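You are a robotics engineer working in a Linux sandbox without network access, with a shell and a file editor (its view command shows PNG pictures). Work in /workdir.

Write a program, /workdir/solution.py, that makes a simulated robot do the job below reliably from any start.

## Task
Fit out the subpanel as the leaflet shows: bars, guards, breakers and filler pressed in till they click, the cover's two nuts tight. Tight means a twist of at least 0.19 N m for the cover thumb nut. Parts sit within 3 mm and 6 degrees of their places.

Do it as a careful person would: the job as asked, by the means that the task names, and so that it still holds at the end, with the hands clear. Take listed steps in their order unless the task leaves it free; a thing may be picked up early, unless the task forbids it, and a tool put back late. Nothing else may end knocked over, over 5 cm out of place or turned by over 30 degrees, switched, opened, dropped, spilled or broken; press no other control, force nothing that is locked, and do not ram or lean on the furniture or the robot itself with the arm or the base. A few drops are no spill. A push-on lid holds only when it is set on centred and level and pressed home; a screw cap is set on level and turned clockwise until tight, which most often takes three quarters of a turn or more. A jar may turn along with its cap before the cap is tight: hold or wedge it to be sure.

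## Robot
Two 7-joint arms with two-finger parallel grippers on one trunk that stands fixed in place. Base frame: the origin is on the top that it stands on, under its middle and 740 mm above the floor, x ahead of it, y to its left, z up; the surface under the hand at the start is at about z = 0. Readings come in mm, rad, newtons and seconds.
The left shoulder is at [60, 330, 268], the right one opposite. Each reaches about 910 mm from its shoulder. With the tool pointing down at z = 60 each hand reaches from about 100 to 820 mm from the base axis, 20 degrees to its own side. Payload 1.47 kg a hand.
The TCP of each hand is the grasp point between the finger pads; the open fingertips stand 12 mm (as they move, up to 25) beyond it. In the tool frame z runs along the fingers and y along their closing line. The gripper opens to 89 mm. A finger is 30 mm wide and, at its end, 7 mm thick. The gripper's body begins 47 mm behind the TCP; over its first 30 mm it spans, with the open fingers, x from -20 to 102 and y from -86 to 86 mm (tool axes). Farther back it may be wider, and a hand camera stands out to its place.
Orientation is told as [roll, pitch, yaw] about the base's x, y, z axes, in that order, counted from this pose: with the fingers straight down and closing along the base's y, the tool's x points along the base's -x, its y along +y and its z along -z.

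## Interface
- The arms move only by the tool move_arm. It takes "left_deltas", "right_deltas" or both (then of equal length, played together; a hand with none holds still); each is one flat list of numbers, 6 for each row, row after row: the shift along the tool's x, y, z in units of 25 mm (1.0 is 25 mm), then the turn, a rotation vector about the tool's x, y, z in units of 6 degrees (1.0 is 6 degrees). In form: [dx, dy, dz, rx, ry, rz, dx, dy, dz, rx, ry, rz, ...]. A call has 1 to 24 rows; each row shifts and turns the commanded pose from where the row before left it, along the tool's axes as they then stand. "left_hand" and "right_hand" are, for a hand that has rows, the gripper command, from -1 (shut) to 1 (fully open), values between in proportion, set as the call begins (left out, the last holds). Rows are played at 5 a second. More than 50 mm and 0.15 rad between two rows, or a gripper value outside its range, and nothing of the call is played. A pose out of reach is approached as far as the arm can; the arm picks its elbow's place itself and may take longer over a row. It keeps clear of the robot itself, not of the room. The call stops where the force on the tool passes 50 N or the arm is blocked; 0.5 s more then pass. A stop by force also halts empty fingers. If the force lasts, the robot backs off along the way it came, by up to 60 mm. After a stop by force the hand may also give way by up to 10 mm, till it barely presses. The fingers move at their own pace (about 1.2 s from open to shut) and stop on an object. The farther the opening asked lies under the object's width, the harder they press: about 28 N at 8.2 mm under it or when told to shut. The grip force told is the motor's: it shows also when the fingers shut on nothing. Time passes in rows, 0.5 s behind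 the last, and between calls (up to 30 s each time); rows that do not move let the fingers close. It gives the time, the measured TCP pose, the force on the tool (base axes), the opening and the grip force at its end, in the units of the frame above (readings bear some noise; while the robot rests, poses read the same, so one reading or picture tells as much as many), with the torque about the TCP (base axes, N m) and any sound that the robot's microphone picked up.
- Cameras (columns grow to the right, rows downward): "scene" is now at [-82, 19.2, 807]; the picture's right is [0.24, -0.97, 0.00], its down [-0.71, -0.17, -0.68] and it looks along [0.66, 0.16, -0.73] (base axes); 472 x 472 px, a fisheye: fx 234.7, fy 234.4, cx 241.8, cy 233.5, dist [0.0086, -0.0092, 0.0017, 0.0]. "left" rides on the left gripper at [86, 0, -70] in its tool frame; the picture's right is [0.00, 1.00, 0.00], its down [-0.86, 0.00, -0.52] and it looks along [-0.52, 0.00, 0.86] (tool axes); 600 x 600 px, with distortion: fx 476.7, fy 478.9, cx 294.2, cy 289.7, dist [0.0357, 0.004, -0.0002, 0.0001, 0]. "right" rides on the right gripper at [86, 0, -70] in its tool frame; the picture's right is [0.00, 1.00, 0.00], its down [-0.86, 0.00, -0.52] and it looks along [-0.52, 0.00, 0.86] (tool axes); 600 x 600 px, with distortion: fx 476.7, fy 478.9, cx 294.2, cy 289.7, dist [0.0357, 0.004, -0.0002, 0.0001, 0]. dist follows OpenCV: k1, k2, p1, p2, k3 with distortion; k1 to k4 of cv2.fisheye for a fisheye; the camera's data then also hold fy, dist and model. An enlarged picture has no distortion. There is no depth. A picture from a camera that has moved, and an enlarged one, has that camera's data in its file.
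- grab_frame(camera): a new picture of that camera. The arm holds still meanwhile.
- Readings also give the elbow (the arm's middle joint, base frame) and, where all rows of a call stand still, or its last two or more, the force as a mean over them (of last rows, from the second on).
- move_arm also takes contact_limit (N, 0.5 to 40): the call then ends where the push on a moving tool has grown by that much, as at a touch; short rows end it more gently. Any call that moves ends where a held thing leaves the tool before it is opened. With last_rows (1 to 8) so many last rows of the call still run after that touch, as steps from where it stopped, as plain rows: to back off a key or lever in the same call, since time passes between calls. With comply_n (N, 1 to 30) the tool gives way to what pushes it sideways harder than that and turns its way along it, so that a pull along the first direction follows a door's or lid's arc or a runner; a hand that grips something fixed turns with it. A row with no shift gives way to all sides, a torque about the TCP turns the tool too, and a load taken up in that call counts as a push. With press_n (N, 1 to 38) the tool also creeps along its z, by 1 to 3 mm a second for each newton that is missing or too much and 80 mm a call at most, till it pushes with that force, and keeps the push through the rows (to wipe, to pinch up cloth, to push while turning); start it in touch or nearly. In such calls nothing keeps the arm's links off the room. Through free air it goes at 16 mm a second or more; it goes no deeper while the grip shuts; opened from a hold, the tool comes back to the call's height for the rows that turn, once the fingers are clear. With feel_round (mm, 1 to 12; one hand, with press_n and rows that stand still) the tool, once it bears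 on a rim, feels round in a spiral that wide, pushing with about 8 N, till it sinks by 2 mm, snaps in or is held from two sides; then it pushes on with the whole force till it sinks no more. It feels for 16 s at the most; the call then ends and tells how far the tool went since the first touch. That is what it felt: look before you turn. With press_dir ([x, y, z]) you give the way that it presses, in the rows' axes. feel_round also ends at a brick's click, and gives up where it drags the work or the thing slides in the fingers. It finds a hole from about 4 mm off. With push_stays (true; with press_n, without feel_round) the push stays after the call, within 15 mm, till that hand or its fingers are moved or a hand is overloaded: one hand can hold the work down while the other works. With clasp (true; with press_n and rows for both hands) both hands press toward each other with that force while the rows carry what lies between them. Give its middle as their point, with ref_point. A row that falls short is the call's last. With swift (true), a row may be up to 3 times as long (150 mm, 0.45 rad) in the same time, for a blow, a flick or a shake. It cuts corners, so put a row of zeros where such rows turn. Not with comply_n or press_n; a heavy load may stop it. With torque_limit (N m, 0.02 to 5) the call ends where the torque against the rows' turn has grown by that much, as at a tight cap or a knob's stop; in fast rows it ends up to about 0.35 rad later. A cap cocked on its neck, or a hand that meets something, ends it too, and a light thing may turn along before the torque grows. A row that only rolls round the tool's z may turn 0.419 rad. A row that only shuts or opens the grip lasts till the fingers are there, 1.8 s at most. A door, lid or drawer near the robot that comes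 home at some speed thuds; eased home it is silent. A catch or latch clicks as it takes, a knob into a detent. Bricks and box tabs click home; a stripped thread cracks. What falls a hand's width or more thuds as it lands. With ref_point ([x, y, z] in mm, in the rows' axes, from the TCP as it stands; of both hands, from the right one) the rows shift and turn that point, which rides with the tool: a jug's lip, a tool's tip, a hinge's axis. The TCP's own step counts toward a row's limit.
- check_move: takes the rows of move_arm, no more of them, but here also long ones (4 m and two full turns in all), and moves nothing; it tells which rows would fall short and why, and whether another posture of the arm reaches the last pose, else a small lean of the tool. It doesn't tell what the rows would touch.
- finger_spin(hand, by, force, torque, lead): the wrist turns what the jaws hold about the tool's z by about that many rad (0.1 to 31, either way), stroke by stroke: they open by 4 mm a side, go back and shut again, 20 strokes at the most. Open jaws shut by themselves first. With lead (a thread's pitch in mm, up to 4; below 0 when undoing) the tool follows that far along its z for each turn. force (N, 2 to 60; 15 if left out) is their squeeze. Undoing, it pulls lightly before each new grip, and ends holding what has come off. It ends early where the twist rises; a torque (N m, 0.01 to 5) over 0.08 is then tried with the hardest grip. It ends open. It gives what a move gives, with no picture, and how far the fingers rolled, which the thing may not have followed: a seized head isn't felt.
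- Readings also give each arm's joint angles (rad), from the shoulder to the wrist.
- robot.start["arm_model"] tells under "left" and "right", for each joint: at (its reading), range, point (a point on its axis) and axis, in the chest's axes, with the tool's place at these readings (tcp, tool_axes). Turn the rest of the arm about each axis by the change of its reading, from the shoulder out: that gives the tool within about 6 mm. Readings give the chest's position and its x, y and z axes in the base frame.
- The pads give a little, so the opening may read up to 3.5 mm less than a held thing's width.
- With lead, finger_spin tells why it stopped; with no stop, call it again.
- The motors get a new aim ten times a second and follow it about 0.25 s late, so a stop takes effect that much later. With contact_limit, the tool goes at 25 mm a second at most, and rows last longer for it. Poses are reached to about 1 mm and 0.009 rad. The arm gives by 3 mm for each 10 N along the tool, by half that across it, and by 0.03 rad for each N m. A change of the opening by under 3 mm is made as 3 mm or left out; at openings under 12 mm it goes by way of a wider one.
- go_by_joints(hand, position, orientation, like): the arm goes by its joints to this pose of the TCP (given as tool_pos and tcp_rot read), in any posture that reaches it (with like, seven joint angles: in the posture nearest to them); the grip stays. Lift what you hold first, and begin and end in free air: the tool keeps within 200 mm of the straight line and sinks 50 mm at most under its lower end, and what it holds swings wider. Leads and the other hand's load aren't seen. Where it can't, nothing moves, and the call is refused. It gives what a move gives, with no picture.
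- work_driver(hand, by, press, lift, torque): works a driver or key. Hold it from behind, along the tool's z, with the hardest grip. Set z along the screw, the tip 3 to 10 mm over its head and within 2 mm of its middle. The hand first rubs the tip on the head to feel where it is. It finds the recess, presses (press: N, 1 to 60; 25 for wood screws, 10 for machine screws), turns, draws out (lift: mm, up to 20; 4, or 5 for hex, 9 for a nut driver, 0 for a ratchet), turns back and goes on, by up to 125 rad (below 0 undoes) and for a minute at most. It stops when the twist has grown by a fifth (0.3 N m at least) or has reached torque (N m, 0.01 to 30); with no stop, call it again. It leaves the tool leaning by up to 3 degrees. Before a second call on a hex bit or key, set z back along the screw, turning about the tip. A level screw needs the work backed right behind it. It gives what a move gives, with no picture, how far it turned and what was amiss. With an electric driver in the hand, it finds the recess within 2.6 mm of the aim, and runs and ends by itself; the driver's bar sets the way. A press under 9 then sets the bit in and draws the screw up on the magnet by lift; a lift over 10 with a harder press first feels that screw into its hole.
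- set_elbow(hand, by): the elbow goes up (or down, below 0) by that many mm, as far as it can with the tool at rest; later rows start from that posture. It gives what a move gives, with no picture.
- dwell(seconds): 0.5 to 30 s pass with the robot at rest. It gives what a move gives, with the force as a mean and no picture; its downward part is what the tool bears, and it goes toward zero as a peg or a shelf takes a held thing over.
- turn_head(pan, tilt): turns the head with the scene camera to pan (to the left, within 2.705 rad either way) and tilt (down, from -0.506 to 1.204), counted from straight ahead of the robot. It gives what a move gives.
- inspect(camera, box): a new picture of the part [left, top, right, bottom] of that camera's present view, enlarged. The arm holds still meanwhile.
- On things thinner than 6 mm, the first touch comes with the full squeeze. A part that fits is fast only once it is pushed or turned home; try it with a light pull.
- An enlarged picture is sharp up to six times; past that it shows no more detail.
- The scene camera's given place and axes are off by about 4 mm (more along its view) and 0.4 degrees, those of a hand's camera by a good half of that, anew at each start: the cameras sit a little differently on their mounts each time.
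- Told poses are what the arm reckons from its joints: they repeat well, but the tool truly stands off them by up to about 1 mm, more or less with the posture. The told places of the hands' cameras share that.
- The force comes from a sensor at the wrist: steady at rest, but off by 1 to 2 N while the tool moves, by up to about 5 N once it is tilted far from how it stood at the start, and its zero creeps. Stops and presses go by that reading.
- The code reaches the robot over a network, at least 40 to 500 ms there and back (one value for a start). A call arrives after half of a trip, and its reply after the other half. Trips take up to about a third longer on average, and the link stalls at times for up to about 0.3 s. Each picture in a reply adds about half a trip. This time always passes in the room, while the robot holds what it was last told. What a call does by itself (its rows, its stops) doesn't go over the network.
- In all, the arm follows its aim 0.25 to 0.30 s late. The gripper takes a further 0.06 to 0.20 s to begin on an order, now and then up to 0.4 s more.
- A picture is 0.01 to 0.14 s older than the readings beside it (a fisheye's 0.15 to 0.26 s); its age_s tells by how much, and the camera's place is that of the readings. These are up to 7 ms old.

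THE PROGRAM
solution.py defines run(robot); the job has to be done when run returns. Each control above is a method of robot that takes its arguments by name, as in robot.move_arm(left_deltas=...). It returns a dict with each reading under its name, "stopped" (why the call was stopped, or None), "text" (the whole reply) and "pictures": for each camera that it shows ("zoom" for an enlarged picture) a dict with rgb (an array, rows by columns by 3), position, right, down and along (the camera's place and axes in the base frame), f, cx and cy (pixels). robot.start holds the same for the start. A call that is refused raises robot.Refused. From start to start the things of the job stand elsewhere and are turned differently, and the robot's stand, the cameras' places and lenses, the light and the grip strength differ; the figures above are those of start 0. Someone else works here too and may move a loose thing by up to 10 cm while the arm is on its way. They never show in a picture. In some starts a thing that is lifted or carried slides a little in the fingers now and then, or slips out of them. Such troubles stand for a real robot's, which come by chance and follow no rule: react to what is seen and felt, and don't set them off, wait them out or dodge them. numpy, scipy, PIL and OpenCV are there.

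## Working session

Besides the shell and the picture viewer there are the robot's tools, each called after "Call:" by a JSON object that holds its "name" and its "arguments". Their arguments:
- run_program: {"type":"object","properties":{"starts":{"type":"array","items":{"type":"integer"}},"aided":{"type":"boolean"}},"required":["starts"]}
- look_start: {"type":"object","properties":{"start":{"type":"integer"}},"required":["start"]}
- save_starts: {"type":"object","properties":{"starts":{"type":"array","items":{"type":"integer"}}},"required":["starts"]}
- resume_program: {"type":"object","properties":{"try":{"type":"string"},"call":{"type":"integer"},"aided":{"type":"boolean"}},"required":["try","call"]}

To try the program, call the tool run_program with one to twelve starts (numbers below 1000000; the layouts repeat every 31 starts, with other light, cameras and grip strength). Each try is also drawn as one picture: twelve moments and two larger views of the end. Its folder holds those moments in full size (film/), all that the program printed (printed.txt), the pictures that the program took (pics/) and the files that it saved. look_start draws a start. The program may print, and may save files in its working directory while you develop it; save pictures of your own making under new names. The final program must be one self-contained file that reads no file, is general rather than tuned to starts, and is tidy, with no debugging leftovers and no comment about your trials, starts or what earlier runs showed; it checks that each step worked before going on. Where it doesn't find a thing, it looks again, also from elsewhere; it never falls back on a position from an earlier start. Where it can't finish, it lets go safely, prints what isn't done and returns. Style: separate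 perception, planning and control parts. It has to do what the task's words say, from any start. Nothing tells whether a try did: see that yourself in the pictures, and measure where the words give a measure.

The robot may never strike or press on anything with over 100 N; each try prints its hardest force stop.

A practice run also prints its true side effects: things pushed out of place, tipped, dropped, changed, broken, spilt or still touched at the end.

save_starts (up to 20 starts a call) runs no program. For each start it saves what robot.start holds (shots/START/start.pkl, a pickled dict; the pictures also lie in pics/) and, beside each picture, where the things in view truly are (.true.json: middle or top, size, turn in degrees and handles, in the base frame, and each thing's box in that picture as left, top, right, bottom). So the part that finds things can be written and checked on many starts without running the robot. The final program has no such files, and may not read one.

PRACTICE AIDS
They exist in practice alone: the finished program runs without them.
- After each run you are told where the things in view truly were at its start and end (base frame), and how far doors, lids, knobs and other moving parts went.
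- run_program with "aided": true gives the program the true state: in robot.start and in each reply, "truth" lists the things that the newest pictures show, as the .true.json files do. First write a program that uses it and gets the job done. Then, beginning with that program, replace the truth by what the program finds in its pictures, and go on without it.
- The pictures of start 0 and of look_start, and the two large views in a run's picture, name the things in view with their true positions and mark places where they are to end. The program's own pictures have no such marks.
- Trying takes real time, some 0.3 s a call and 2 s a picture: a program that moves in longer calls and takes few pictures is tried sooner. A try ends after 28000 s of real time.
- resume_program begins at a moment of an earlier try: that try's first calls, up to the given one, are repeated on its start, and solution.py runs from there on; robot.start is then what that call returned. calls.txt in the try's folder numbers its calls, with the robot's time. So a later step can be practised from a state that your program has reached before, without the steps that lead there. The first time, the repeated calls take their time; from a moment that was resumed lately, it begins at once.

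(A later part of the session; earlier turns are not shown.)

```bash
cd /workdir; ls; wc -l src/* dev/*.py; ls runs | tail -30
```

```text
data
dev
pics
runs
shots
solution.py
src
src_bak1
start0
   176 src/a_geometry.py
   211 src/b_models.py
   184 src/c_matching.py
   396 src/d_scene.py
    76 src/e_kinematics.py
   353 src/f_planner.py
   191 src/g_control.py
   172 src/h_scout.py
   162 src/i_handling.py
    91 src/j_job.py
    49 dev/base.py
     8 dev/build.py
    13 dev/data.py
    10 dev/dev_list.py
    12 dev/dev_list2.py
    32 dev/dimfit.py
     7 dev/ed.py
    41 dev/exp1.py
    22 dev/exp2.py
    19 dev/exp3.py
    28 dev/exp4.py
    33 dev/exp5.py
    18 dev/exp6.py
    13 dev/exp7.py
    33 dev/exp8.py
   121 dev/hook.py
    42 dev/kin.py
    71 dev/lib.py
    21 dev/mont.py
     2 dev/pic.py
    67 dev/sweep.py
    30 dev/t_detect.py
    20 dev/t_plan.py
    21 dev/t_why.py
    13 dev/tri.py
    59 dev/x_ctl.py
  2817 total
017_start3
018_start3
018_start34
018_start65
019_start3
019_start34
019_start65
021_start127
021_start3
021_start34
021_start65
021_start96
022_start127
022_start3
022_start34
022_start65
022_start96
023_start0
023_start1
023_start10
023_start11
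023_start12
023_start2
023_start4
023_start5
023_start6
023_start7
023_start8
023_start9
024_start1
```

```bash
cd /workdir; cat src/a_geometry.py src/b_models.py
```

```text
import functools
import itertools
import math
from collections import Counter, namedtuple

import cv2
import numpy as np
from scipy.spatial import ConvexHull
from scipy.spatial.transform import Rotation

# =============================================================================
# Geometry: millimetres and radians; a pose is a 4 x 4 matrix
# =============================================================================

X, Y, Z = np.eye(3)
DEG = math.pi / 180


def pose(position=(0, 0, 0), rotation=np.eye(3)):
    T = np.eye(4)
    T[:3, :3], T[:3, 3] = rotation, position
    return T


def shift(x=0.0, y=0.0, z=0.0):
    return pose((x, y, z))


def turn(axis, angle):
    return pose(rotation=Rotation.from_rotvec(np.multiply(axis, angle)).as_matrix())


def flat(x, y, yaw):
    c, s = math.cos(yaw), math.sin(yaw)
    return np.array([[c, -s, 0, x], [s, c, 0, y], [0, 0, 1, 0], [0, 0, 0, 1]])


def nudge(v):
    """The pose of a shift and a rotation vector, six numbers."""
    return pose(v[:3], Rotation.from_rotvec(v[3:6]).as_matrix())


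def inverse(T):
    return pose(-T[:3, :3].T @ T[:3, 3], T[:3, :3].T)


def apply(T, points):
    return np.asarray(points, float) @ T[:3, :3].T + T[:3, 3]


def apply_each(poses, points):
    """The points under each of several poses."""
    return points @ poses[:, :3, :3].transpose(0, 2, 1) + poses[:, None, :3, 3]


def raised(T, by):
    return shift(z=by) @ T


def rotvec(T):
    return Rotation.from_matrix(T[:3, :3]).as_rotvec()


def norm(v):
    return np.linalg.norm(v, axis=-1)


def unit(v):
    return v / np.maximum(norm(v), 1e-9)[..., None]


def wrap(angle):
    return (angle + math.pi) % (2 * math.pi) - math.pi


def heading(v):
    return math.atan2(v[1], v[0])


def block(x, y, z, bevel=0.0):
    """Corners of a block given by three ranges, with all its edges bevelled."""
    spans = np.sort(np.array([x, y, z], float), axis=1)
    middle, half = spans.mean(1), np.diff(spans)[:, 0] / 2
    signs = np.array(list(itertools.product((-1, 1), repeat=3)))
    if not bevel:
        return middle + signs * half
    return np.vstack([middle + signs * (half - bevel * (1 - axis)) for axis in np.eye(3)])


def extrude(axis, span, outline):
    """Corners of a prism along x (0) or y (1); the outline is in the other of them and z."""
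    return np.array([(a, b, z) if axis == 0 else (b, a, z) for a in span for b, z in outline], float)


def lathe(x, y, outline, sides=16):
    """Corners of an upright round body; the outline is in radius and height."""
    angles = np.arange(sides) * 2 * math.pi / sides
    return np.array([(x + r * math.cos(a), y + r * math.sin(a), z) for r, z in outline for a in angles])


def surface(solids, spacing):
    """Points spread over these solids' faces, their corners among them."""
    points = list(solids)
    for a, b, c in np.vstack([solid[ConvexHull(solid).simplices] for solid in solids]):
        count = math.ceil(1.5 * max(norm(b - a), norm(c - a), norm(c - b)) / spacing)
        weights = np.mgrid[:count + 1, :count + 1].reshape(2, -1).T / count
        points.append(a + weights[weights.sum(1) <= 1] @ [b - a, c - a])
    points = np.vstack(points)
    return points[np.unique(np.floor(points / spacing), axis=0, return_index=True)[1]]


class Shape:
    """A union of convex solids, with its edges cut into short pieces for matching."""

    def __init__(self, solids, piece=8.0, marks=()):
        self.solids = [np.asarray(s, float) for s in solids]
        faces = [self._faces(s) for s in self.solids]
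        most = max(map(len, faces))
        self.faces = np.array([np.vstack([f, np.repeat(f[:1], most - len(f), 0)]) for f in faces])
        self.corners = np.vstack(self.solids)
        self.low, self.high = self.corners.min(0), self.corners.max(0)
        edges = [e for s, f in zip(self.solids, faces) for e in self._edges(s, f)]
        edges += [(np.array(a, float), np.array(b, float), n, n) for a, b, n in marks]
        pieces = []
        for number, (a, b, n1, n2) in enumerate(edges):
            count = math.ceil(norm(b - a) / piece)
            for k in range(count):
                pieces.append((a + (b - a) * (k + 0.5) / count, (b - a) / (2 * count), n1, n2, [number] * 3))
        pieces = np.array(pieces)
        middle, _, n1, n2, _ = pieces.transpose(1, 0, 2)
        seam = (self.holds(middle + 0.2 * (n1 - n2)) | self.holds(middle + 0.2 * (n2 - n1))) & ~self.holds(middle + 0.2 * (n1 + n2))
        self.middle, self.half, self.normal1, self.normal2, self.edge = pieces[~seam | (norm(n1 - n2) < 1e-6)].transpose(1, 0, 2)
        bend = (self.normal1 * self.normal2).sum(1)
        self.smooth = (bend > math.cos(25 * DEG)) & (bend < 0.9999)

    @staticmethod
    def _faces(corners):
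        equations = ConvexHull(corners).equations
        return equations[np.unique(equations.round(4), axis=0, return_index=True)[1]]

    @staticmethod
    def _edges(corners, faces):
        on = np.abs(corners @ faces[:, :3].T + faces[:, 3]) < 1e-3
        for i, j in zip(*np.nonzero(np.triu(on.T.astype(int) @ on, 1) >= 2)):
            ends = corners[on[:, i] & on[:, j]]
            along = ends @ np.cross(faces[i, :3], faces[j, :3])
            a, b = ends[along.argmin()], ends[along.argmax()]
            if norm(b - a) > 1.7:
                yield a, b, faces[i, :3], faces[j, :3]

    def holds(self, points, grow=0.0):
        """Which points lie in the shape."""
        inside = np.zeros(points.shape[:-1], bool)
        for faces in self.faces:
            inside |= (points @ faces[:, :3].T + faces[:, 3] < grow).all(-1)
        return inside

    def hides(self, eye, points, grow=-0.15):
        """Which points lie in or behind the shape, seen from the eye (both in its frame)."""
        hidden = np.zeros(len(points), bool)
        for faces in self.faces:
            depth = faces[:, :3] @ eye + faces[:, 3] - grow
            slope = (points - eye) @ faces[:, :3].T
            cross = -depth / np.where(np.abs(slope) < 1e-9, 1e-9, slope)
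            enter = np.where(slope <= -1e-9, cross, 0).max(1)
            leave = np.where(slope > -1e-9, cross, 1).min(1)
            hidden |= np.maximum(enter, 0) < np.minimum(leave, 1)
        return hidden

    def visible(self, eye):
        """Indices of the edge pieces that are seen from the eye."""
        sight = unit(eye - self.middle)
        front1, front2 = (sight * self.normal1).sum(1) > 0, (sight * self.normal2).sum(1) > 0
        index = np.nonzero(np.where(self.smooth, front1 ^ front2, front1 | front2))[0]
        return index[~self.hides(eye, self.middle[index])]



# =============================================================================
# Models: the subpanel, its parts, the leaflet's steps and the gripper.
# The box's x runs to the robot's right and its y away from the robot.
# =============================================================================

SIDES = (-1, 1)


def span(half, middle=0.0):
    return middle - half, middle + half


def ring(middle, radius, normal, sides=10):
    """The rim of a hole, as lines drawn on a face."""
    spoke = radius * np.roll(normal, 1)
    points = [middle + apply(turn(normal, 2 * math.pi * k / sides), spoke) for k in range(sides)]
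    return [(points[k - 1], points[k], normal) for k in range(sides)]


class Kind:
    """A sort of thing: how it looks, how it can lie, and between which faces it can be pinched.

    painted: (paint, solid) pairs.
    ups: those of its axes that can point up when it lies still; so many of the first are the usual ones.
    repeat: how often it looks the same in a full turn about its z.
    pinches: (axis, block): the block's two faces across that axis take the fingers.
    flips: axes about which half a turn leaves its outline nearly the same.
    """

    def __init__(self, name, painted, ups=(Z,), usual=1, repeat=1, pinches=(), flips=(), marks=(), piece=6.0):
        self.name, self.usual, self.repeat, self.pinches = name, usual, repeat, pinches
        self.paints = [paint for paint, _ in painted]
        self.shape = Shape([solid for _, solid in painted], piece, marks)
        self.middle = (self.shape.low + self.shape.high) / 2
        self.radius = norm(self.shape.corners - self.middle).max()
        self.twins = [turn(Z, 2 * math.pi * k / repeat) for k in range(repeat)]
        self.flips = [pose(self.middle) @ turn(axis, math.pi) @ pose(-self.middle) for axis in flips]
        self.rests = [self._rest(up) for up in ups]

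    def _rest(self, up):
        T = turn(X, math.pi) if up[2] < 0 else turn(np.cross(up, Z), math.pi / 2)
        middle = apply(T, self.middle)
        return shift(-middle[0], -middle[1], -apply(T, self.shape.corners)[:, 2].min()) @ T

    def rest_of(self, T):
        """The number of the rest that a thing in this pose is nearest to."""
        return int(np.argmax([max((T @ twin)[2, :3] @ rest[2, :3] for twin in self.twins) for rest in self.rests]))


def breaker(name, half, body, handle, button=False):
    foot = [(-half, 14), (half, 14)] + [(s * (half - inset), z) for s in SIDES for inset, z in ((0, 2.5), (2.3, 0))]
    casing, nose = block(span(half), span(36), (14, 44), 1.2), block(span(half), span(21), (44, 64), 1.2)
    lever = block(span(half - 3), (-2, 7), (64, 73), 1.2)
    painted = [(body, extrude(1, (-36, 13.8), foot)), (body, extrude(1, (18.2, 36), foot)),
               (body, casing), (body, nose), (handle, lever)]
    if button:
        painted.append(("button", block(span(5), (9.5, 17.5), (64, 67), 0.6)))
    whole = block(span(half), span(36), (0, 44))
    pinches = [(1, whole), (1, nose), (0, whole), (0, block(span(half), span(21), (0, 64))),
               (2, block(span(half - 2), (-21, -2), (0, 64)))]
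    return Kind(name, painted, (Z, X, -X, Y, -Y), 3, 1, pinches, [Z])


def bar(name, screws, paint):
    body, places = block(span(7 * screws + 1), span(6.5), (0, 16), 1.2), 14 * np.arange(screws) - 7 * (screws - 1)
    heads = [lathe(x, 0, [(3.9, 16), (3.9, 16.9)], 10) for x in places]
    holes = [line for x in places for s in SIDES for line in ring((x, s * 6.5, 8), 2.1, s * Y, 8)]
    return Kind(name, [(paint, solid) for solid in [body] + heads], (Z, Y, X, -Z), 2, 2, [(axis, body) for axis in range(3)], [X], holes)


def tray(x, y, inner, floor, top, wall, lead, deep):
    """A holder on its pedestal: four walls, each with a sloping lead-in."""
    def section(middle, half, s):
        return [(middle + s * (half + out), z) for out, z in ((0, floor), (wall, floor), (wall, top), (lead, top), (0, top - deep))]
    solids = [block(span(inner[0] + wall, x), span(inner[1] + wall, y), (4, floor), 1)]
    for s in SIDES:
        solids += [extrude(0, span(inner[0], x), section(y, inner[1], s)),
                   extrude(1, span(inner[1] + wall, y), section(x, inner[0], s))]
    return solids


def bay(number):
    return (number - 4.5) * 25.4


RIM, PLATE = 66.0, 4.0  # the height of the box, and the thickness of its cover
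HOLDERS, LUGS, STUDS = [(35, -66), (-60, 66)], [(30, 66), (75, 66)], [(116, 56), (-116, -70)]


def box():
    solids = [block(span(131), span(91), (0, 4))]
    for s in SIDES:
        solids += [block(span(135), (s * 91, s * 95), (0, RIM + 0.3)), block((s * 131, s * 135), span(91), (0, RIM + 0.3)),
                   block((s * 135, s * 157), span(11), (0, 3))]
    solids += tray(0, 0, (101.9, 36.6), 19, 30, 5, 2, 3)
    solids += [extrude(1, span(36.6), [(bay(k + 0.5) + dx, z) for dx, z in ((-2.45, 19), (2.45, 19), (0, 21.6))]) for k in range(2, 8)]
    solids += [extrude(0, span(7, bay(k)), [(14.75, 19), (17.25, 19), (17.25, 28), (16, 31), (14.75, 28)]) for k in range(1, 9)]
    for (x, y), half in zip(HOLDERS, (36.5, 50.5)):
        solids += tray(x, y, (half, 7), 37, 41, 3.5, 1.8, 2)
    for x, y in LUGS:
        solids += [block(span(12, x), span(12, y), (4, 39), 1),
                   np.vstack([block(span(a, x), span(b, y), (39, top)) for a, b, top in ((7, 5, 51), (5, 7, 51), (5, 5, 53))])]
    for x, y in STUDS:
        solids += [lathe(x, y, [(7, 4), (7, RIM)]), lathe(x, y, [(3, RIM), (3, 82), (2, 83)])]
    return Kind("box", [("steel", solid) for solid in solids], piece=7.93)


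def cover():
    plate = [block(span(137), (s * 22.2, s * 97), (0, PLATE)) for s in SIDES]
    plate += [block((s * 103, s * 137), span(22.2), (0, PLATE)) for s in SIDES]
    handle = block(span(28), (-50, -38), (PLATE - 2, 22), 2)
    marks = [line for x, y in STUDS for line in ring((x, y, PLATE), 4, Z, 12)]
    return Kind("cover", [("grey", solid) for solid in plate] + [("dark", handle)], pinches=[(1, handle)], marks=marks, piece=9.0)


def guard():
    walls = [block(span(11), (s * 7.4, s * 11), (0, 15)) for s in SIDES] + [block((s * 7.4, s * 11), span(7.4), (0, 15)) for s in SIDES]
    painted = [("yellow", solid) for solid in walls + [block(span(11), span(11), (15, 19), 0.9)]]
    return Kind("guard", painted, (Z, X, -Z), 1, 4, [(axis, block(span(11), span(11), (0, 19))) for axis in (0, 1)], piece=5.0)


def nut():
    painted = [("brass", lathe(0, 0, [(12, 4.5), (12, 14)], 24)), ("brass", lathe(0, 0, [(7.7, 0), (7.7, 4.5)], 20))]
    pinches = [(1, block(span(4), span(12), (4.5, 14))), (2, block(span(6), span(6), (0, 14)))]
    return Kind("nut", painted, (Z, X, -Z), 1, 24, pinches, marks=ring((0, 0, 0), 4, -Z) + ring((0, 0, 14), 4, Z))


def filler():
    plug, handle = block(span(10.5), span(21.6), (0, 6)), block(span(6), span(16), (8, 18), 1.2)
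    painted = [("dark", plug), ("dark", block(span(12), span(26), (6, 8))), ("dark", handle)]
    return Kind("filler", painted, (Z, X, -Z), 1, 2, [(0, handle), (1, handle), (1, block(span(12), span(26), (3, 11)))], piece=5.0)


BOX, COVER, GUARD, NUT, FILLER = box(), cover(), guard(), nut(), filler()
GROUND_BAR, NEUTRAL_BAR = BARS = bar("ground bar", 5, "brass"), bar("neutral bar", 7, "silver")
MAIN = breaker("main breaker", 25, "dark", "white")
BLUE = breaker("blue breaker", 12, "dark", "blue")
RED = breaker("red breaker", 12, "grey", "red")
FAULT = breaker("ground fault breaker", 12, "white", "dark", button=True)
SLIM_BREAKERS = [BLUE, RED, FAULT]  # these differ in little but their colours
LEAFLET = Kind("leaflet", [("white", extrude(0, span(210), [(-96, 0), (-93, 0), (10, 265), (13, 265)])),
                           ("grey", block(span(210), (-92, 96), (0, 3)))], piece=20.0)
COLUMN = Kind("arm's foot", [("white", lathe(0, 0, [(64, 0), (64, 12)])), ("white", lathe(0, 0, [(50, 12), (50, 330)])),
                             ("white", block((-112, -50), span(22), (15, 70)))], piece=50.0)
MAST = Kind("mast", [("grey", lathe(0, 0, [(51, 0), (51, 50)])), ("dark", block((-70, 78), span(27), (50, 130))),
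                     ("dark", np.vstack([lathe(-5, 0, [(24, 130)]), lathe(-85, 0, [(24, 850)])]))], piece=100.0)
PARTS = [GROUND_BAR, NEUTRAL_BAR, GUARD, MAIN, BLUE, RED, FAULT, NUT, FILLER]

WIDEST = 89.0
CAMERA = pose((86, 0, -70), turn(Y, -0.5434)[:3, :3] @ turn(Z, math.pi / 2)[:3, :3])  # in the tool's frame
PAD = 15.5  # half the width of a finger


def fingertip(width):
    """How far the fingertips stand beyond the TCP at this opening."""
    return math.sqrt(55 ** 2 - (width / 2 - 8.9) ** 2) - 29.5


def fingers(width):
    tip, inner = fingertip(width), width / 2
    solids = []
    for s in SIDES:
        solids += [block(span(PAD), (s * inner, s * (inner + 7)), (tip - 42, tip)),
                   block(span(8.5), (s * (inner + 7), s * (inner + 13)), (tip - 46, tip - 10))]
    return solids


def hand(width):
    """The gripper behind its fingers, with its camera."""
    tip, inner = fingertip(width), width / 2
    link = [(inner + 5, tip - 42), (inner + 16, tip - 42), (inner + 38, tip - 65), (inner + 48, tip - 76), (inner + 36, tip - 86), (inner, tip - 70)]
    camera = block((73, 117), span(14), (-100, -62))
    return [extrude(0, span(12), [(s * y, z) for y, z in link]) for s in SIDES] + [
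        np.vstack([block(span(22), span(50), (-60, -47)), block(span(38), span(45), (-150, -130))]),
        block((-58, -32), span(16), (-120, -82)), camera, np.vstack([block((80, 95), span(8), (-100, -85)), block((30, 40), span(8), (-135, -120))])]


def about_pads(T):
    """A motion about the middle of the pads, in the tool's frame."""
    return shift(z=15) @ T @ shift(z=-15)


def hanging(position, yaw, lean=0.0):
    """A tool pose with the camera toward yaw; lean tips the fingers toward the camera's side."""
    return pose(position) @ turn(Z, yaw) @ turn(X, math.pi) @ turn(Y, lean)


Grip = namedtuple("Grip", "tool width")  # the tool's pose in the thing's frame, and the thing's width there
Step = namedtuple("Step", "name kind seat grips")


def from_above(width, tip, places, yaws=(0, math.pi)):
    """Grips with the fingertips at this height of a part, which leave them room at its seat."""
    return [Grip(hanging((x, y, tip + fingertip(width)), yaw), width) for x, y in places for yaw in yaws]


def leaflet_steps():
    along_bar = from_above(13, 6, [(x, 0) for x in (0, -10, 10, -20, 20)])
    by_handle = from_above(9, 65, [(0, 2.5)])
    steps = [Step(kind.name, kind, shift(*at, 37), along_bar) for kind, at in zip(BARS, HOLDERS)]
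    steps += [Step(f"{which} guard", GUARD, shift(*at, 39), from_above(22, 5, [(0, 0)], (math.pi / 2, -math.pi / 2)))
              for which, at in zip(("left", "right"), LUGS)]
    steps += [Step(MAIN.name, MAIN, shift(bay(1.5), 0, 19), by_handle)]
    steps += [Step(f"{kind.name} in bay {n}", kind, shift(bay(n), 0, 19), by_handle) for kind, n in ((BLUE, 3), (BLUE, 6), (RED, 4), (RED, 5))]
    steps += [Step(FAULT.name, FAULT, shift(bay(7), 0, 19), from_above(42, 46, [(5, 0)]))]
    steps += [Step(COVER.name, COVER, shift(z=RIM), from_above(12, 6.5, [(0, -44)]))]
    steps += [Step(f"{which} nut", NUT, shift(*at, RIM + PLATE), from_above(24, 3.5, [(0, 0)], np.arange(4) * math.pi / 2))
              for which, at in zip(("far", "near"), STUDS)]
    return steps + [Step(FILLER.name, FILLER, shift(bay(8), 0, RIM), from_above(32, 9.5, [(4.5, 0)]))]
```

```bash
cd /workdir; cat src/e_kinematics.py src/f_planner.py
```

```text
# =============================================================================
# Planning, part 1: the arms' kinematics
# =============================================================================

FINGERS_DOWN = np.diag([-1.0, 1.0, -1.0])  # the tool's axes at zero roll, pitch and yaw


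def tool_pose(position, angles):
    return pose(position, Rotation.from_euler("xyz", angles).as_matrix() @ FINGERS_DOWN)


def tool_angles(T):
    R = T[:3, :3] @ FINGERS_DOWN
    yaw = math.atan2(R[1, 0], R[0, 0])
    rest = flat(0, 0, -yaw)[:3, :3] @ R
    return [math.atan2(-rest[1, 2], rest[1, 1]), math.atan2(-rest[2, 0], rest[0, 0]), yaw]


class Kinematics:
    def __init__(self, start, side):
        model, chest = start["arm_model"][side], np.array(start["chest position"])
        self.zero = np.array(model["at"])
        self.low, self.high = np.array(model["range"]).T + [[0.06], [-0.06]]
        self.points, self.axes = np.array(model["point"]) + chest, unit(np.array(model["axis"]))
        self.tool = pose(np.array(model["tcp"]) + chest, Rotation.from_matrix(np.transpose(model["tool_axes"])).as_matrix())
        self.base, self.sense = self.points[0, :2], np.sign(self.axes[0, 2])
        self.cross = np.array([np.cross(np.eye(3), axis) for axis in self.axes])

    def forward(self, joints):
        """Tool poses, and each joint's point and axis, for rows of joint angles."""
        angles = np.atleast_2d(joints) - self.zero
        rotation, offset = np.tile(np.eye(3), (len(angles), 1, 1)), np.zeros((len(angles), 3))
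        points, axes = [], []
        for angle, point, axis, cross in zip(angles.T[..., None, None], self.points, self.axes, self.cross):
            points.append(rotation @ point + offset)
            axes.append(rotation @ axis)
            rotation = rotation @ (np.eye(3) + np.sin(angle) * cross + (1 - np.cos(angle)) * (cross @ cross))
            offset = points[-1] - rotation @ point
        tools = np.tile(np.eye(4), (len(angles), 1, 1))
        tools[:, :3, :3], tools[:, :3, 3] = rotation @ self.tool[:3, :3], rotation @ self.tool[:3, 3] + offset
        return tools, np.stack(points, 1), np.stack(axes, 1)

    def spine(self, joints):
        """Points along the middle of the forearm, and of the wrist."""
        tools, points, axes = self.forward(joints)
        back = axes[:, 4] * np.sign(((points[:, 3] - points[:, 4]) * axes[:, 4]).sum(1))[:, None]
        return (points[:, 4, None] + np.arange(0, 301, 50)[:, None] * back[:, None],
                tools[:, None, :3, 3] - np.arange(165, 260, 45)[:, None] * tools[:, None, :3, 2])

    def upright_posture(self, goals):
        """A first guess with the elbow up and the arm in one plane."""
        wrist = goals[:, :2, 3] - 250 * goals[:, :2, 2] - self.base
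        swing = np.arctan2(wrist[:, 1], wrist[:, 0])
        yaw = np.arctan2(goals[:, 1, 0] + goals[:, 0, 1], goals[:, 0, 0] - goals[:, 1, 1])
        joints = np.tile([0, 0.2, 0, 1.9, 0, 1.05, 0], (len(goals), 1))
        joints[:, 0], joints[:, 6] = self.sense * swing, -self.sense * wrap(yaw - swing)
        return joints

    def solve(self, goals, seeds=None, rounds=40, elbow_up=True):
        """Joint angles for tool poses, and whether they reach them."""
        goals = np.reshape(goals, (-1, 4, 4))
        joints = self.upright_posture(goals) if seeds is None else np.broadcast_to(seeds, (len(goals), 7))
        for left in range(rounds, -1, -1):
            tools, points, axes = self.forward(joints)
            twist = Rotation.from_matrix(goals[:, :3, :3] @ tools[:, :3, :3].transpose(0, 2, 1)).as_rotvec()
            error = np.hstack([(goals[:, :3, 3] - tools[:, :3, 3]) / 300, twist])
            if not left:
                return joints, norm(error) < 0.002
            slopes = np.concatenate([np.cross(axes, tools[:, None, :3, 3] - points) / 300, axes], 2)
            solver = slopes @ np.linalg.inv(slopes.transpose(0, 2, 1) @ slopes + 1e-3 * np.eye(6))
            drift = joints * [0, 0, -0.4, 0, 0, 0, 0] * (elbow_up and left > 8)
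            step = drift + np.einsum("nij,nj->ni", solver, error - np.einsum("nij,ni->nj", slopes, drift))
            step *= np.minimum(1, 0.35 / np.maximum(np.abs(step).max(1, keepdims=True), 1e-9))
            joints = np.clip(joints + step, self.low, self.high)



# =============================================================================
# Planning, part 2: room for the gripper, grips, places to turn a part over, routes
# =============================================================================

Move = namedtuple("Move", "side grip opening goal final")  # goal: the thing's pose when it is let go
Route = namedtuple("Route", "lift waypoints")  # straight up to lift, then by the joints through (pose, joints)


@functools.cache
def gripper_points(*widths):
    """Points on the fingers, and on the rest of the gripper, at these openings."""
    return (surface([solid for width in widths for solid in fingers(width)], 5),
            surface([solid for width in widths for solid in hand(width)], 12))


@functools.cache
def skin(kind):
    return surface(kind.shape.solids, 10)


def swept(load):
    """Points in the tool's frame that a held thing may take up if it turns a little between the pads."""
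    return np.vstack([apply(about_pads(turn(Y, angle)) @ load.pose, skin(load.kind)) for angle in (-0.22, 0, 0.22)])


class Relief:
    """The height of whatever stands on each cell of the table."""

    def __init__(self, world, but=None):
        self.height = np.zeros(world.clear.shape, np.float32)
        layers = []
        for thing in world.things:
            for solid in thing.kind.shape.solids if thing is not but else ():
                corners = apply(thing.pose, solid)
                top = corners[:, 2].max()
                if thing.kind in (LEAFLET, MAST):  # these slant
                    cloud = (corners[:, None] + np.linspace(0, 1, 60)[:, None, None, None] * (corners - corners[:, None])).reshape(-1, 3)
                    layers += [(z, cloud[cloud[:, 2] > z - 15]) for z in np.arange(top, 0, -15)]
                else:
                    layers.append((top, corners))
        for top, corners in sorted(layers, key=first):
            stamp(self.height, corners, float(top))
        for area, patch in blobs(world.strange):
            self.height[patch] = np.maximum(self.height[patch], 280 if area > 25000 else 100 if area > 6000 else 75 if area > 900 else 20)
        self.widened = {}

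    def over(self, points, margin):
        """How high each point is over everything within margin mm of it sideways."""
        if margin not in self.widened:
            self.widened[margin] = widen(self.height, margin / CELL)
        return points[..., 2] - self.widened[margin][cells(points)]

    def room(self, tools, widths, sideways=2):
        """For each tool pose: how far the gripper could sink before it comes too near something."""
        tips, body = gripper_points(*widths)
        return np.concatenate([np.minimum(self.over(apply_each(some, tips), sideways).min(1) - 2,
                                          self.over(apply_each(some, body), sideways + 4).min(1) - 6)
                               for some in np.array_split(tools, 1 + len(tools) // 400)])


@functools.cache
def all_grips(kind):
    """Every way to pinch such a thing: arrays of tool poses, widths, firmness and a number for each direction."""
    tools, widths, firmness = [], [], []
    weight = np.average([solid.mean(0) for solid in kind.shape.solids], 0, [ConvexHull(solid).volume for solid in kind.shape.solids])
    for (axis, solid), angle in itertools.product(kind.pinches, np.arange(48) * 7.5 * DEG):
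        low, high, across = solid.min(0), solid.max(0), np.eye(3)[axis]
        middle, width = (low + high) / 2, high[axis] - low[axis]
        if width > WIDEST - 10:
            continue
        face = np.stack(np.meshgrid(*[[0] if k == axis else np.arange(-half + 1.5, half - 1, 1.5)
                                      for k, half in enumerate((high - low) / 2)]), -1).reshape(-1, 3)
        ahead = apply(turn(across, angle), np.roll(across, 1))
        aside = np.cross(across, ahead)
        u, v, centre = face @ aside, face @ ahead, (weight - middle) @ np.transpose([aside, ahead])
        offsets, depths = np.arange(-45, 46, 2.5), v.min() + np.arange(3, 36, 1.5)
        beside, within = (np.abs(u - offsets[:, None]) < PAD - 1) * 1.0, (v < depths[:, None]).T * 1.0
        count = np.maximum(beside @ within, 1e-3)
        lever = np.hypot(beside * u @ within / count - centre[0], beside * v @ within / count - centre[1])
        firm = np.log(np.minimum(count * 2.25, 300) / 300) - lever / 80
        i, j = np.nonzero(count * 2.25 > 40)
        for s in SIDES:
            some = np.tile(pose(rotation=np.transpose([s * aside, s * across, ahead])), (len(i), 1, 1)).astype(np.float32)
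            some[:, :3, 3] = middle + offsets[i, None] * aside + (depths[j, None] - fingertip(width)) * ahead
            tools.append(some)
            widths.append(np.full(len(i), width))
            firmness.append(firm[i, j])
    if kind is NUT:  # it can be pinched from any side
        rolls = np.float32(kind.twins[:12:2])
        tools, widths, firmness = [roll @ some for roll in rolls for some in tools], widths * len(rolls), firmness * len(rolls)
    family = [np.full(len(some), number) for number, some in enumerate(tools)]
    return [np.concatenate(values) for values in (tools, widths, firmness, family)]


def lowest_point(T, grips, widths):
    """How high over the table the gripper's lowest corner is, for grips on a thing in this pose."""
    heights = np.zeros(len(grips))
    for width in np.unique(widths):
        corners = np.vstack(fingers(width) + [solid + (0, 0, 3) for solid in hand(min(width + 14, WIDEST))])
        up = T[2] @ grips[widths == width]
        heights[widths == width] = (up[:, :3] @ corners[ConvexHull(corners).vertices].T).min(1) + up[:, 3]
    return heights


def fits_round(kind, T, grip, opening):
    """Whether the open gripper slides down past a thing in this pose, and then shuts on the right faces."""
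    outside = apply(grip.tool, np.vstack(gripper_points(opening)))
    nearly_shut = apply(grip.tool, gripper_points(grip.width + 6)[0])
    return not (kind.shape.hides(1e5 * T[2, :3], outside, 2.5).any() or kind.shape.holds(nearly_shut, 2.0).any())


class Planner:
    def __init__(self, start, world):
        self.world, self.arms = world, {side: Kinematics(start, side) for side in ("left", "right")}
        self.refused = []  # (side, tool pose) that the robot would not or could not take

    # ---- reach

    def link_room(self, side, joints, relief):
        """How far the forearm and the wrist could sink."""
        forearm, wrist = self.arms[side].spine(joints)
        return np.minimum(relief.over(forearm, 56).min(1) - 62, relief.over(wrist, 46).min(1) - 52)

    def elbow_room(self, side, joints):
        """How far the forearm, the wrist and the gripper keep from the mast and from the other arm's trunk."""
        arm, other = self.arms[side], next(arm for name, arm in self.arms.items() if name != side)
        room = []
        for points, radius in ((np.hstack(arm.spine(joints)), 50), (apply_each(arm.forward(joints)[0], np.vstack(hand(WIDEST))), 0)):
            mast = np.hypot(points[..., 0] + (points[..., 2] - 85) / 9, points[..., 1]) - 40
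            trunk = norm(points[..., :2] - other.base) - np.interp(points[..., 2] + radius, (150, 200), (60, 105))
            room.append(np.minimum(mast, trunk).min(1) - radius)
        return np.minimum(*room)

    def clear_of_feet(self, tools):
        """Whether the robot lets the gripper come so near to the feet of its arms."""
        points = apply_each(tools, np.vstack(fingers(WIDEST) + hand(WIDEST)[:2]))
        return np.all([(norm(points[..., :2] - arm.base) > np.where(points[..., 2] < 60, 72, 62)).all(1) for arm in self.arms.values()], 0)

    def reach(self, side, tools, relief, rise=70):
        """Joint angles for tool poses, and how awkward each is: infinite if the arm can't go there and rise from there."""
        arm, tools = self.arms[side], np.reshape(tools, (-1, 4, 4))
        best, least = np.zeros((len(tools), 7)), np.full(len(tools), np.inf)
        possible = (norm(tools[:, :2, 3] - 150 * tools[:, :2, 2] - arm.base) < 760) & self.clear_of_feet(tools)
        for elbow, wrist in ((0, 0), (0, 0.9), (0, -0.9), (0.9, 0.6), (-0.9, -0.6)):
            todo = np.nonzero(np.isinf(least) & possible)[0]
            if not len(todo):
                break
            seeds = arm.upright_posture(tools[todo]) + (-0.7 * elbow, -abs(elbow), elbow, abs(elbow), wrist, 0, -0.6 * elbow)
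            joints, low_ok = arm.solve(tools[todo], seeds, 30, not elbow)
            above, high_ok = arm.solve(raised(tools[todo], rise), joints, 8, False)
            spare = np.minimum(joints - arm.low, arm.high - joints).min(1)
            bent = np.minimum(np.abs(joints[:, 5]), np.abs(above[:, 5]))
            room = np.minimum(self.elbow_room(side, joints), self.elbow_room(side, above))
            good = low_ok & high_ok & (np.abs(above - joints).max(1) < 0.8) & (spare > 0.01)
            good &= (room > 0) & (self.link_room(side, joints, relief) > 0)
            cost = 3 * np.maximum(0, [0.4 - bent, 0.3 - spare, 0.9 - joints[:, 3], 0.6 - room / 100]).sum(0)
            best[todo], least[todo] = joints, np.where(good, cost, np.inf)
        for other, T in self.refused:
            alike = (norm(tools[:, :3, 3] - T[:3, 3]) < 40) & (np.abs(tools[:, :3, :3] - T[:3, :3]).max((1, 2)) < 0.1)
            least[alike & (other == side)] = np.inf
        return best, least

    def viewpoints(self, side, point, distance, joints, tilts=(0.0, 0.35, 0.6)):
        """Tool poses from which the hand's camera looks at a point, the handiest first."""
        relief, tools, costs = Relief(self.world), [], []
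        for tilt, yaw in itertools.product(tilts, np.arange(12) * 30 * DEG):
            tool = hanging((0, 0, 0), yaw, 0.5434 - tilt)
            camera = tool @ CAMERA
            tools.append(pose(point - distance * camera[:3, 2] - camera[:3, 3]) @ tool)
            costs.append(2 * (tilt - tilts[0]) ** 2)
        tools = np.array(tools)
        postures, awkward = self.reach(side, tools, relief, 20)
        costs = costs + awkward + 0.1 * norm(postures - joints)
        eyes = (tools @ CAMERA)[:, None, :3, 3]
        in_sight = relief.over(point + np.linspace(0.3, 1, 30)[:, None] * (eyes - point), 30).min(1) > 0
        costs = np.where(relief.room(tools, (WIDEST,), 12) > 15, costs + 3 * ~in_sight, np.inf)
        return [tools[k] for k in np.argsort(costs) if np.isfinite(costs[k])]

    def nearest_sides(self, point):
        return sorted(self.arms, key=lambda side: norm(point[:2] - self.arms[side].base) - 250 * (side == "left"))

    # ---- routes

    def shaft(self, side, tool, joints):
        """The poses straight over this one that the arm can rise through, with their joint angles."""
        tools = np.array([raised(tool, by) for by in range(0, 400, 10)])
        postures, ok = self.arms[side].solve(tools, joints, 14, False)
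        room = self.elbow_room(side, postures)
        ok &= (room > min(0, room[0]) - 1) & (np.abs(np.diff(postures, axis=0, prepend=postures[:1])).max(1) < 0.25)
        return list(zip(tools, postures))[:1 + np.cumprod(ok[1:]).sum()]

    def stages(self, side, a, b):
        """Cuts a move by the joints into pieces that keep the tool near a straight line; gives their ends."""
        path = self.arms[side].forward(np.linspace(a, b, 9))[0][:, :3, 3]
        straight = norm(path - np.linspace(path[0], path[-1], 9)).max() < 120 and path[:, 2].min() > path[(0, -1), 2].min() - 25
        if straight and np.abs(b - a)[:6].max() < 1.5:
            return [b]
        halfway = max((a + share * (b - a) for share in (0.5, 0.38, 0.62, 0.25, 0.75)), key=lambda joints: min(abs(joints[5]), 0.35))
        return self.stages(side, a, halfway) + self.stages(side, halfway, b)

    def route(self, side, tool, joints, goal, width, load=None, may_rise=True):
        """A way from a pose to somewhere straight over the goal; load: a held thing, with its pose in the tool's frame."""
        relief, arm = Relief(self.world), self.arms[side]
        cloud = np.vstack(gripper_points(10 * math.ceil(width / 10) - 1) + ((swept(load),) if load else ()))

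        def headroom(postures):
            points = apply_each(arm.forward(postures)[0], cloud)
            return np.min([relief.over(points, 14).min(1) - 15, self.link_room(side, postures, relief) - 5,
                           self.elbow_room(side, postures) - 10], 0)

        def free(a, b):
            room = headroom(np.linspace(a, b, 4 + int(np.abs(b - a).max() / 0.05)))
            return room.min() >= min(0, room[0], room[-1]) - 1

        def lifted(shaft, height):
            points = apply(shaft[0][0], cloud)
            by = max(height - points[:, 2].min(), min(130 - points[:, 2].min(), 20 - relief.over(points, 14).min()))
            return shaft[int(np.clip(math.ceil(by / 10), 0, len(shaft) - 1))]

        target, awkward = self.reach(side, goal, relief, 20)
        if np.isinf(awkward[0]):
            return None
        up, down = self.shaft(side, tool, joints)[:None if may_rise else 1], self.shaft(side, goal, target[0])
        for height in (80, 125, 180, 250, 320):
            (start, a), (end, b) = lifted(up, height), lifted(down, height)
            detours = [] if height < 125 else [
                np.array([(1 - share) * a[0] + share * b[0], shoulder, 0, elbow, 0, 1.0, (1 - roll) * a[6] + roll * b[6]])
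                for shoulder, elbow in ((0.0, 2.0), (-0.3, 2.0), (0.1, 1.5)) for share, roll in ((0.5, 0.5), (0, 0), (1, 1), (0, 1), (1, 0))]
            for path in [[a, b]] + [[a, via, b] for via in detours]:
                if all(free(p, q) for p, q in zip(path, path[1:])):
                    stages = [stage for p, q in zip(path, path[1:]) for stage in self.stages(side, p, q)]
                    return Route(start, list(zip(list(arm.forward(stages)[0][:-1]) + [end], stages)))
        return None

    # ---- moves

    def final_moves(self, kind, T, step, relief):
        """Grips that take a part from where it lies straight to its seat, the best first."""
        seat, found = self.world.box.pose @ step.seat, []
        twins = kind.twins[:len(kind.twins) // 2] if kind is NUT else kind.twins
        grips = [(twin, grip, number) for number, grip in enumerate(step.grips) for twin in twins]
        picks = np.array([T @ twin @ grip.tool for twin, grip, _ in grips])
        sets = np.array([seat @ grip.tool for grip in step.grips])
        width = step.grips[0].width
        crowded = relief.over(apply_each(sets, gripper_points(width)[1]), 4).min(1) < 2
        for extra, side in itertools.product((14, 8), self.arms):
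            opening = max(width + extra, 18)
            usable = np.nonzero(relief.room(picks, (width, opening), 4 if extra > 8 else 2) > 0)[0]
            if len(usable):
                before, pick_cost = self.reach(side, picks[usable], relief)
                after, set_cost = self.reach(side, sets, relief)
                for k, posture, cost in zip(usable, before, pick_cost):
                    twin, grip, number = grips[k]
                    cost += set_cost[number] + 0.08 * norm(after[number] - posture) + norm(grip.tool[:2, 3]) / 40
                    if np.isfinite(cost) and not crowded[number]:
                        move = Move(side, Grip(twin @ grip.tool, width), opening, seat @ inverse(twin), True)
                        found.append((cost + (extra < 14) + 0.5 * (side == "right"), move))
        return [move for _, move in sorted(found, key=first)]

    def pickable(self, kind, T, rest, relief):
        """(cost, side, grip, opening) for grips that can take a thing where it lies and set it down in this rest."""
        tools, widths, firmness, family = all_grips(kind)
        at_pick, at_rest = T[2] @ tools, rest[2] @ tools
        keep = np.nonzero((at_pick[:, 2] < 0.01) & (at_rest[:, 2] < 0.01) & (np.abs(at_pick[:, 1]) < 0.6) & (np.abs(at_rest[:, 1]) < 0.1))[0]
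        spare = np.minimum(*(lowest_point(P, tools[keep], widths[keep]) for P in (T, rest)))
        keep, spare = keep[spare > 2.5], spare[spare > 2.5]
        costs = -firmness[keep] - 0.05 * np.minimum(spare, 8) + 0.25 * (2 + at_pick[keep, 2] + at_rest[keep, 2]) ** 2
        found = []
        for number in np.unique(family[keep]):
            order = np.nonzero(family[keep] == number)[0]
            order = order[np.argsort(costs[order])]
            order = order[np.unique(np.floor(tools[keep[order], :3, 3] / 6), axis=0, return_index=True)[1]]
            order = order[np.argsort(costs[order])][:25]
            width = float(widths[keep[order[0]]])
            for extra in (14, 8):
                opening = min(width + extra, WIDEST)
                roomy = order[relief.room(T @ tools[keep[order]], (width, opening), 4 if extra > 8 else 2) > 0]
                grips = ((k, Grip(pose(tools[keep[k], :3, 3], Rotation.from_matrix(tools[keep[k], :3, :3]).as_matrix()), width)) for k in roomy[:12])
                good = next(((k, grip) for k, grip in grips if all(fits_round(kind, P, grip, opening) for P in (T, rest))), None)
                if good:
                    found.append((costs[good[0]] + 0.4 * (extra < 14), good[1], opening))
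                    break
        options = []
        for side in self.arms if found else ():
            _, awkward = self.reach(side, [T @ grip.tool for _, grip, _ in found], relief)
            options += [(cost + 0.5 * more + 0.6 * (side == "right"), side, grip, opening)
                        for (cost, grip, opening), more in zip(found, awkward) if np.isfinite(more)]
        return sorted(options, key=first)

    def places(self, side, kind, rest, grip, opening, near, relief):
        """Poses in this rest, on bare mat, in which the held thing can be set down; the best first."""
        world, base = self.world, self.arms[side].base
        held = rest @ grip.tool
        footprint = norm(apply(rest, kind.shape.corners)[:, :2]).max()
        bare = (world.clear | (relief.height == 0) & ~world.strange & (norm(CELLS - near[:2]) < kind.radius)) & (relief.height == 0)
        free = cv2.distanceTransform((widen(widen(bare, 2), -2) & world.table).astype(np.uint8), cv2.DIST_L2, 5)[::8, ::8] * CELL - footprint
        spots = np.dstack([CELLS[::8, ::8], np.zeros(free.shape)])
        distance = norm(spots[..., :2] - base)
        usable = (free > 15) & (distance > 220) & (distance < 720) & (spots[..., 0] > 120) & world.station(spots)
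        usable &= widen(world.table, -(footprint + 35) / CELL)[::8, ::8] > 0
        spots, free, distance = spots[usable], free[usable], distance[usable]
        costs = (norm(spots - near) + norm(spots - world.box.pose[:3, 3])) / 700
        costs += np.maximum(0, [(45 - free) / 30, (distance - 600) / 150, (300 - distance) / 100, (280 - spots[:, 0]) / 120]).sum(0)
        yaws = np.arange(24) * 15 * DEG
        costs = costs[:, None] + np.zeros(len(yaws))
        if held[2, 2] > -0.75:  # a tool that lies nearly level has to point away from the shoulder
            turned = np.abs(wrap(heading(held[:3, 2]) + yaws - np.arctan2(*(spots[:, :2] - base).T[::-1])[:, None]))
            costs += np.where((turned < 110 * DEG) & (distance[:, None] > 330), np.maximum(0, 520 - distance[:, None]) / 150, np.inf)
        order = np.argsort(costs, None)[:np.isfinite(costs).sum()]
        for batch in np.array_split(order, 1 + len(order) // 500) if len(order) else ():
            i, j = np.unravel_index(batch, costs.shape)
            goals = np.array([flat(*spots[a, :2], yaws[b]) for a, b in zip(i, j)]) @ rest
            roomy = np.nonzero(relief.room(goals @ grip.tool, (grip.width, opening), 8) > 0)[0]
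            if len(roomy):
                _, awkward = self.reach(side, goals[roomy] @ grip.tool, relief)
                for k in np.argsort(costs[i, j][roomy] + awkward)[:np.isfinite(awkward).sum()]:
                    yield goals[roomy[k]]

    def moves(self, thing, step):
        """First moves of the ways to bring a part to its seat, the shortest ways first."""
        kind, relief = thing.kind, Relief(self.world, thing)
        rests = {tuple((rest @ twin)[2, :3].round()): (number, rest @ twin)
                 for number, rest in enumerate(kind.rests) for twin in kind.twins[::-(-len(kind.twins) // 4)]}.values()
        failures = Counter()  # how often a rest has led nowhere with so many moves left

        @functools.cache
        def options(key):
            T = np.reshape(key, (4, 4))
            found = [(cost + 0.3 * (number > 0) + 0.3 * (number == kind.rest_of(T)), number, rest, *way)
                     for number, rest in rests for cost, *way in self.pickable(kind, T, rest, relief)[:6]]
            return sorted(found, key=first)

        def search(T, left):
            if not left:
                yield from self.final_moves(kind, T, step, relief)
                return
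            patience = 24 if left == 1 else 3
            for _, number, rest, side, grip, opening in options(tuple(T.flat)):
                tried, places = [], self.places(side, kind, rest, grip, opening, apply(T, kind.middle), relief)
                for goal in places if failures[number, left] < patience else ():
                    if failures[number, left] >= patience or len(tried) >= patience / 2:
                        break
                    if all(norm(goal[:3, 3] - other[:3, 3]) > 80 or np.abs(goal - other)[:3, :3].max() > 0.4 for other in tried):
                        tried.append(goal)
                        if next(search(goal, left - 1), None):
                            yield Move(side, grip, opening, goal, False)
                        else:
                            failures[number, left] += 1

        for detours in range(4):
            yield from search(thing.pose, detours)
```

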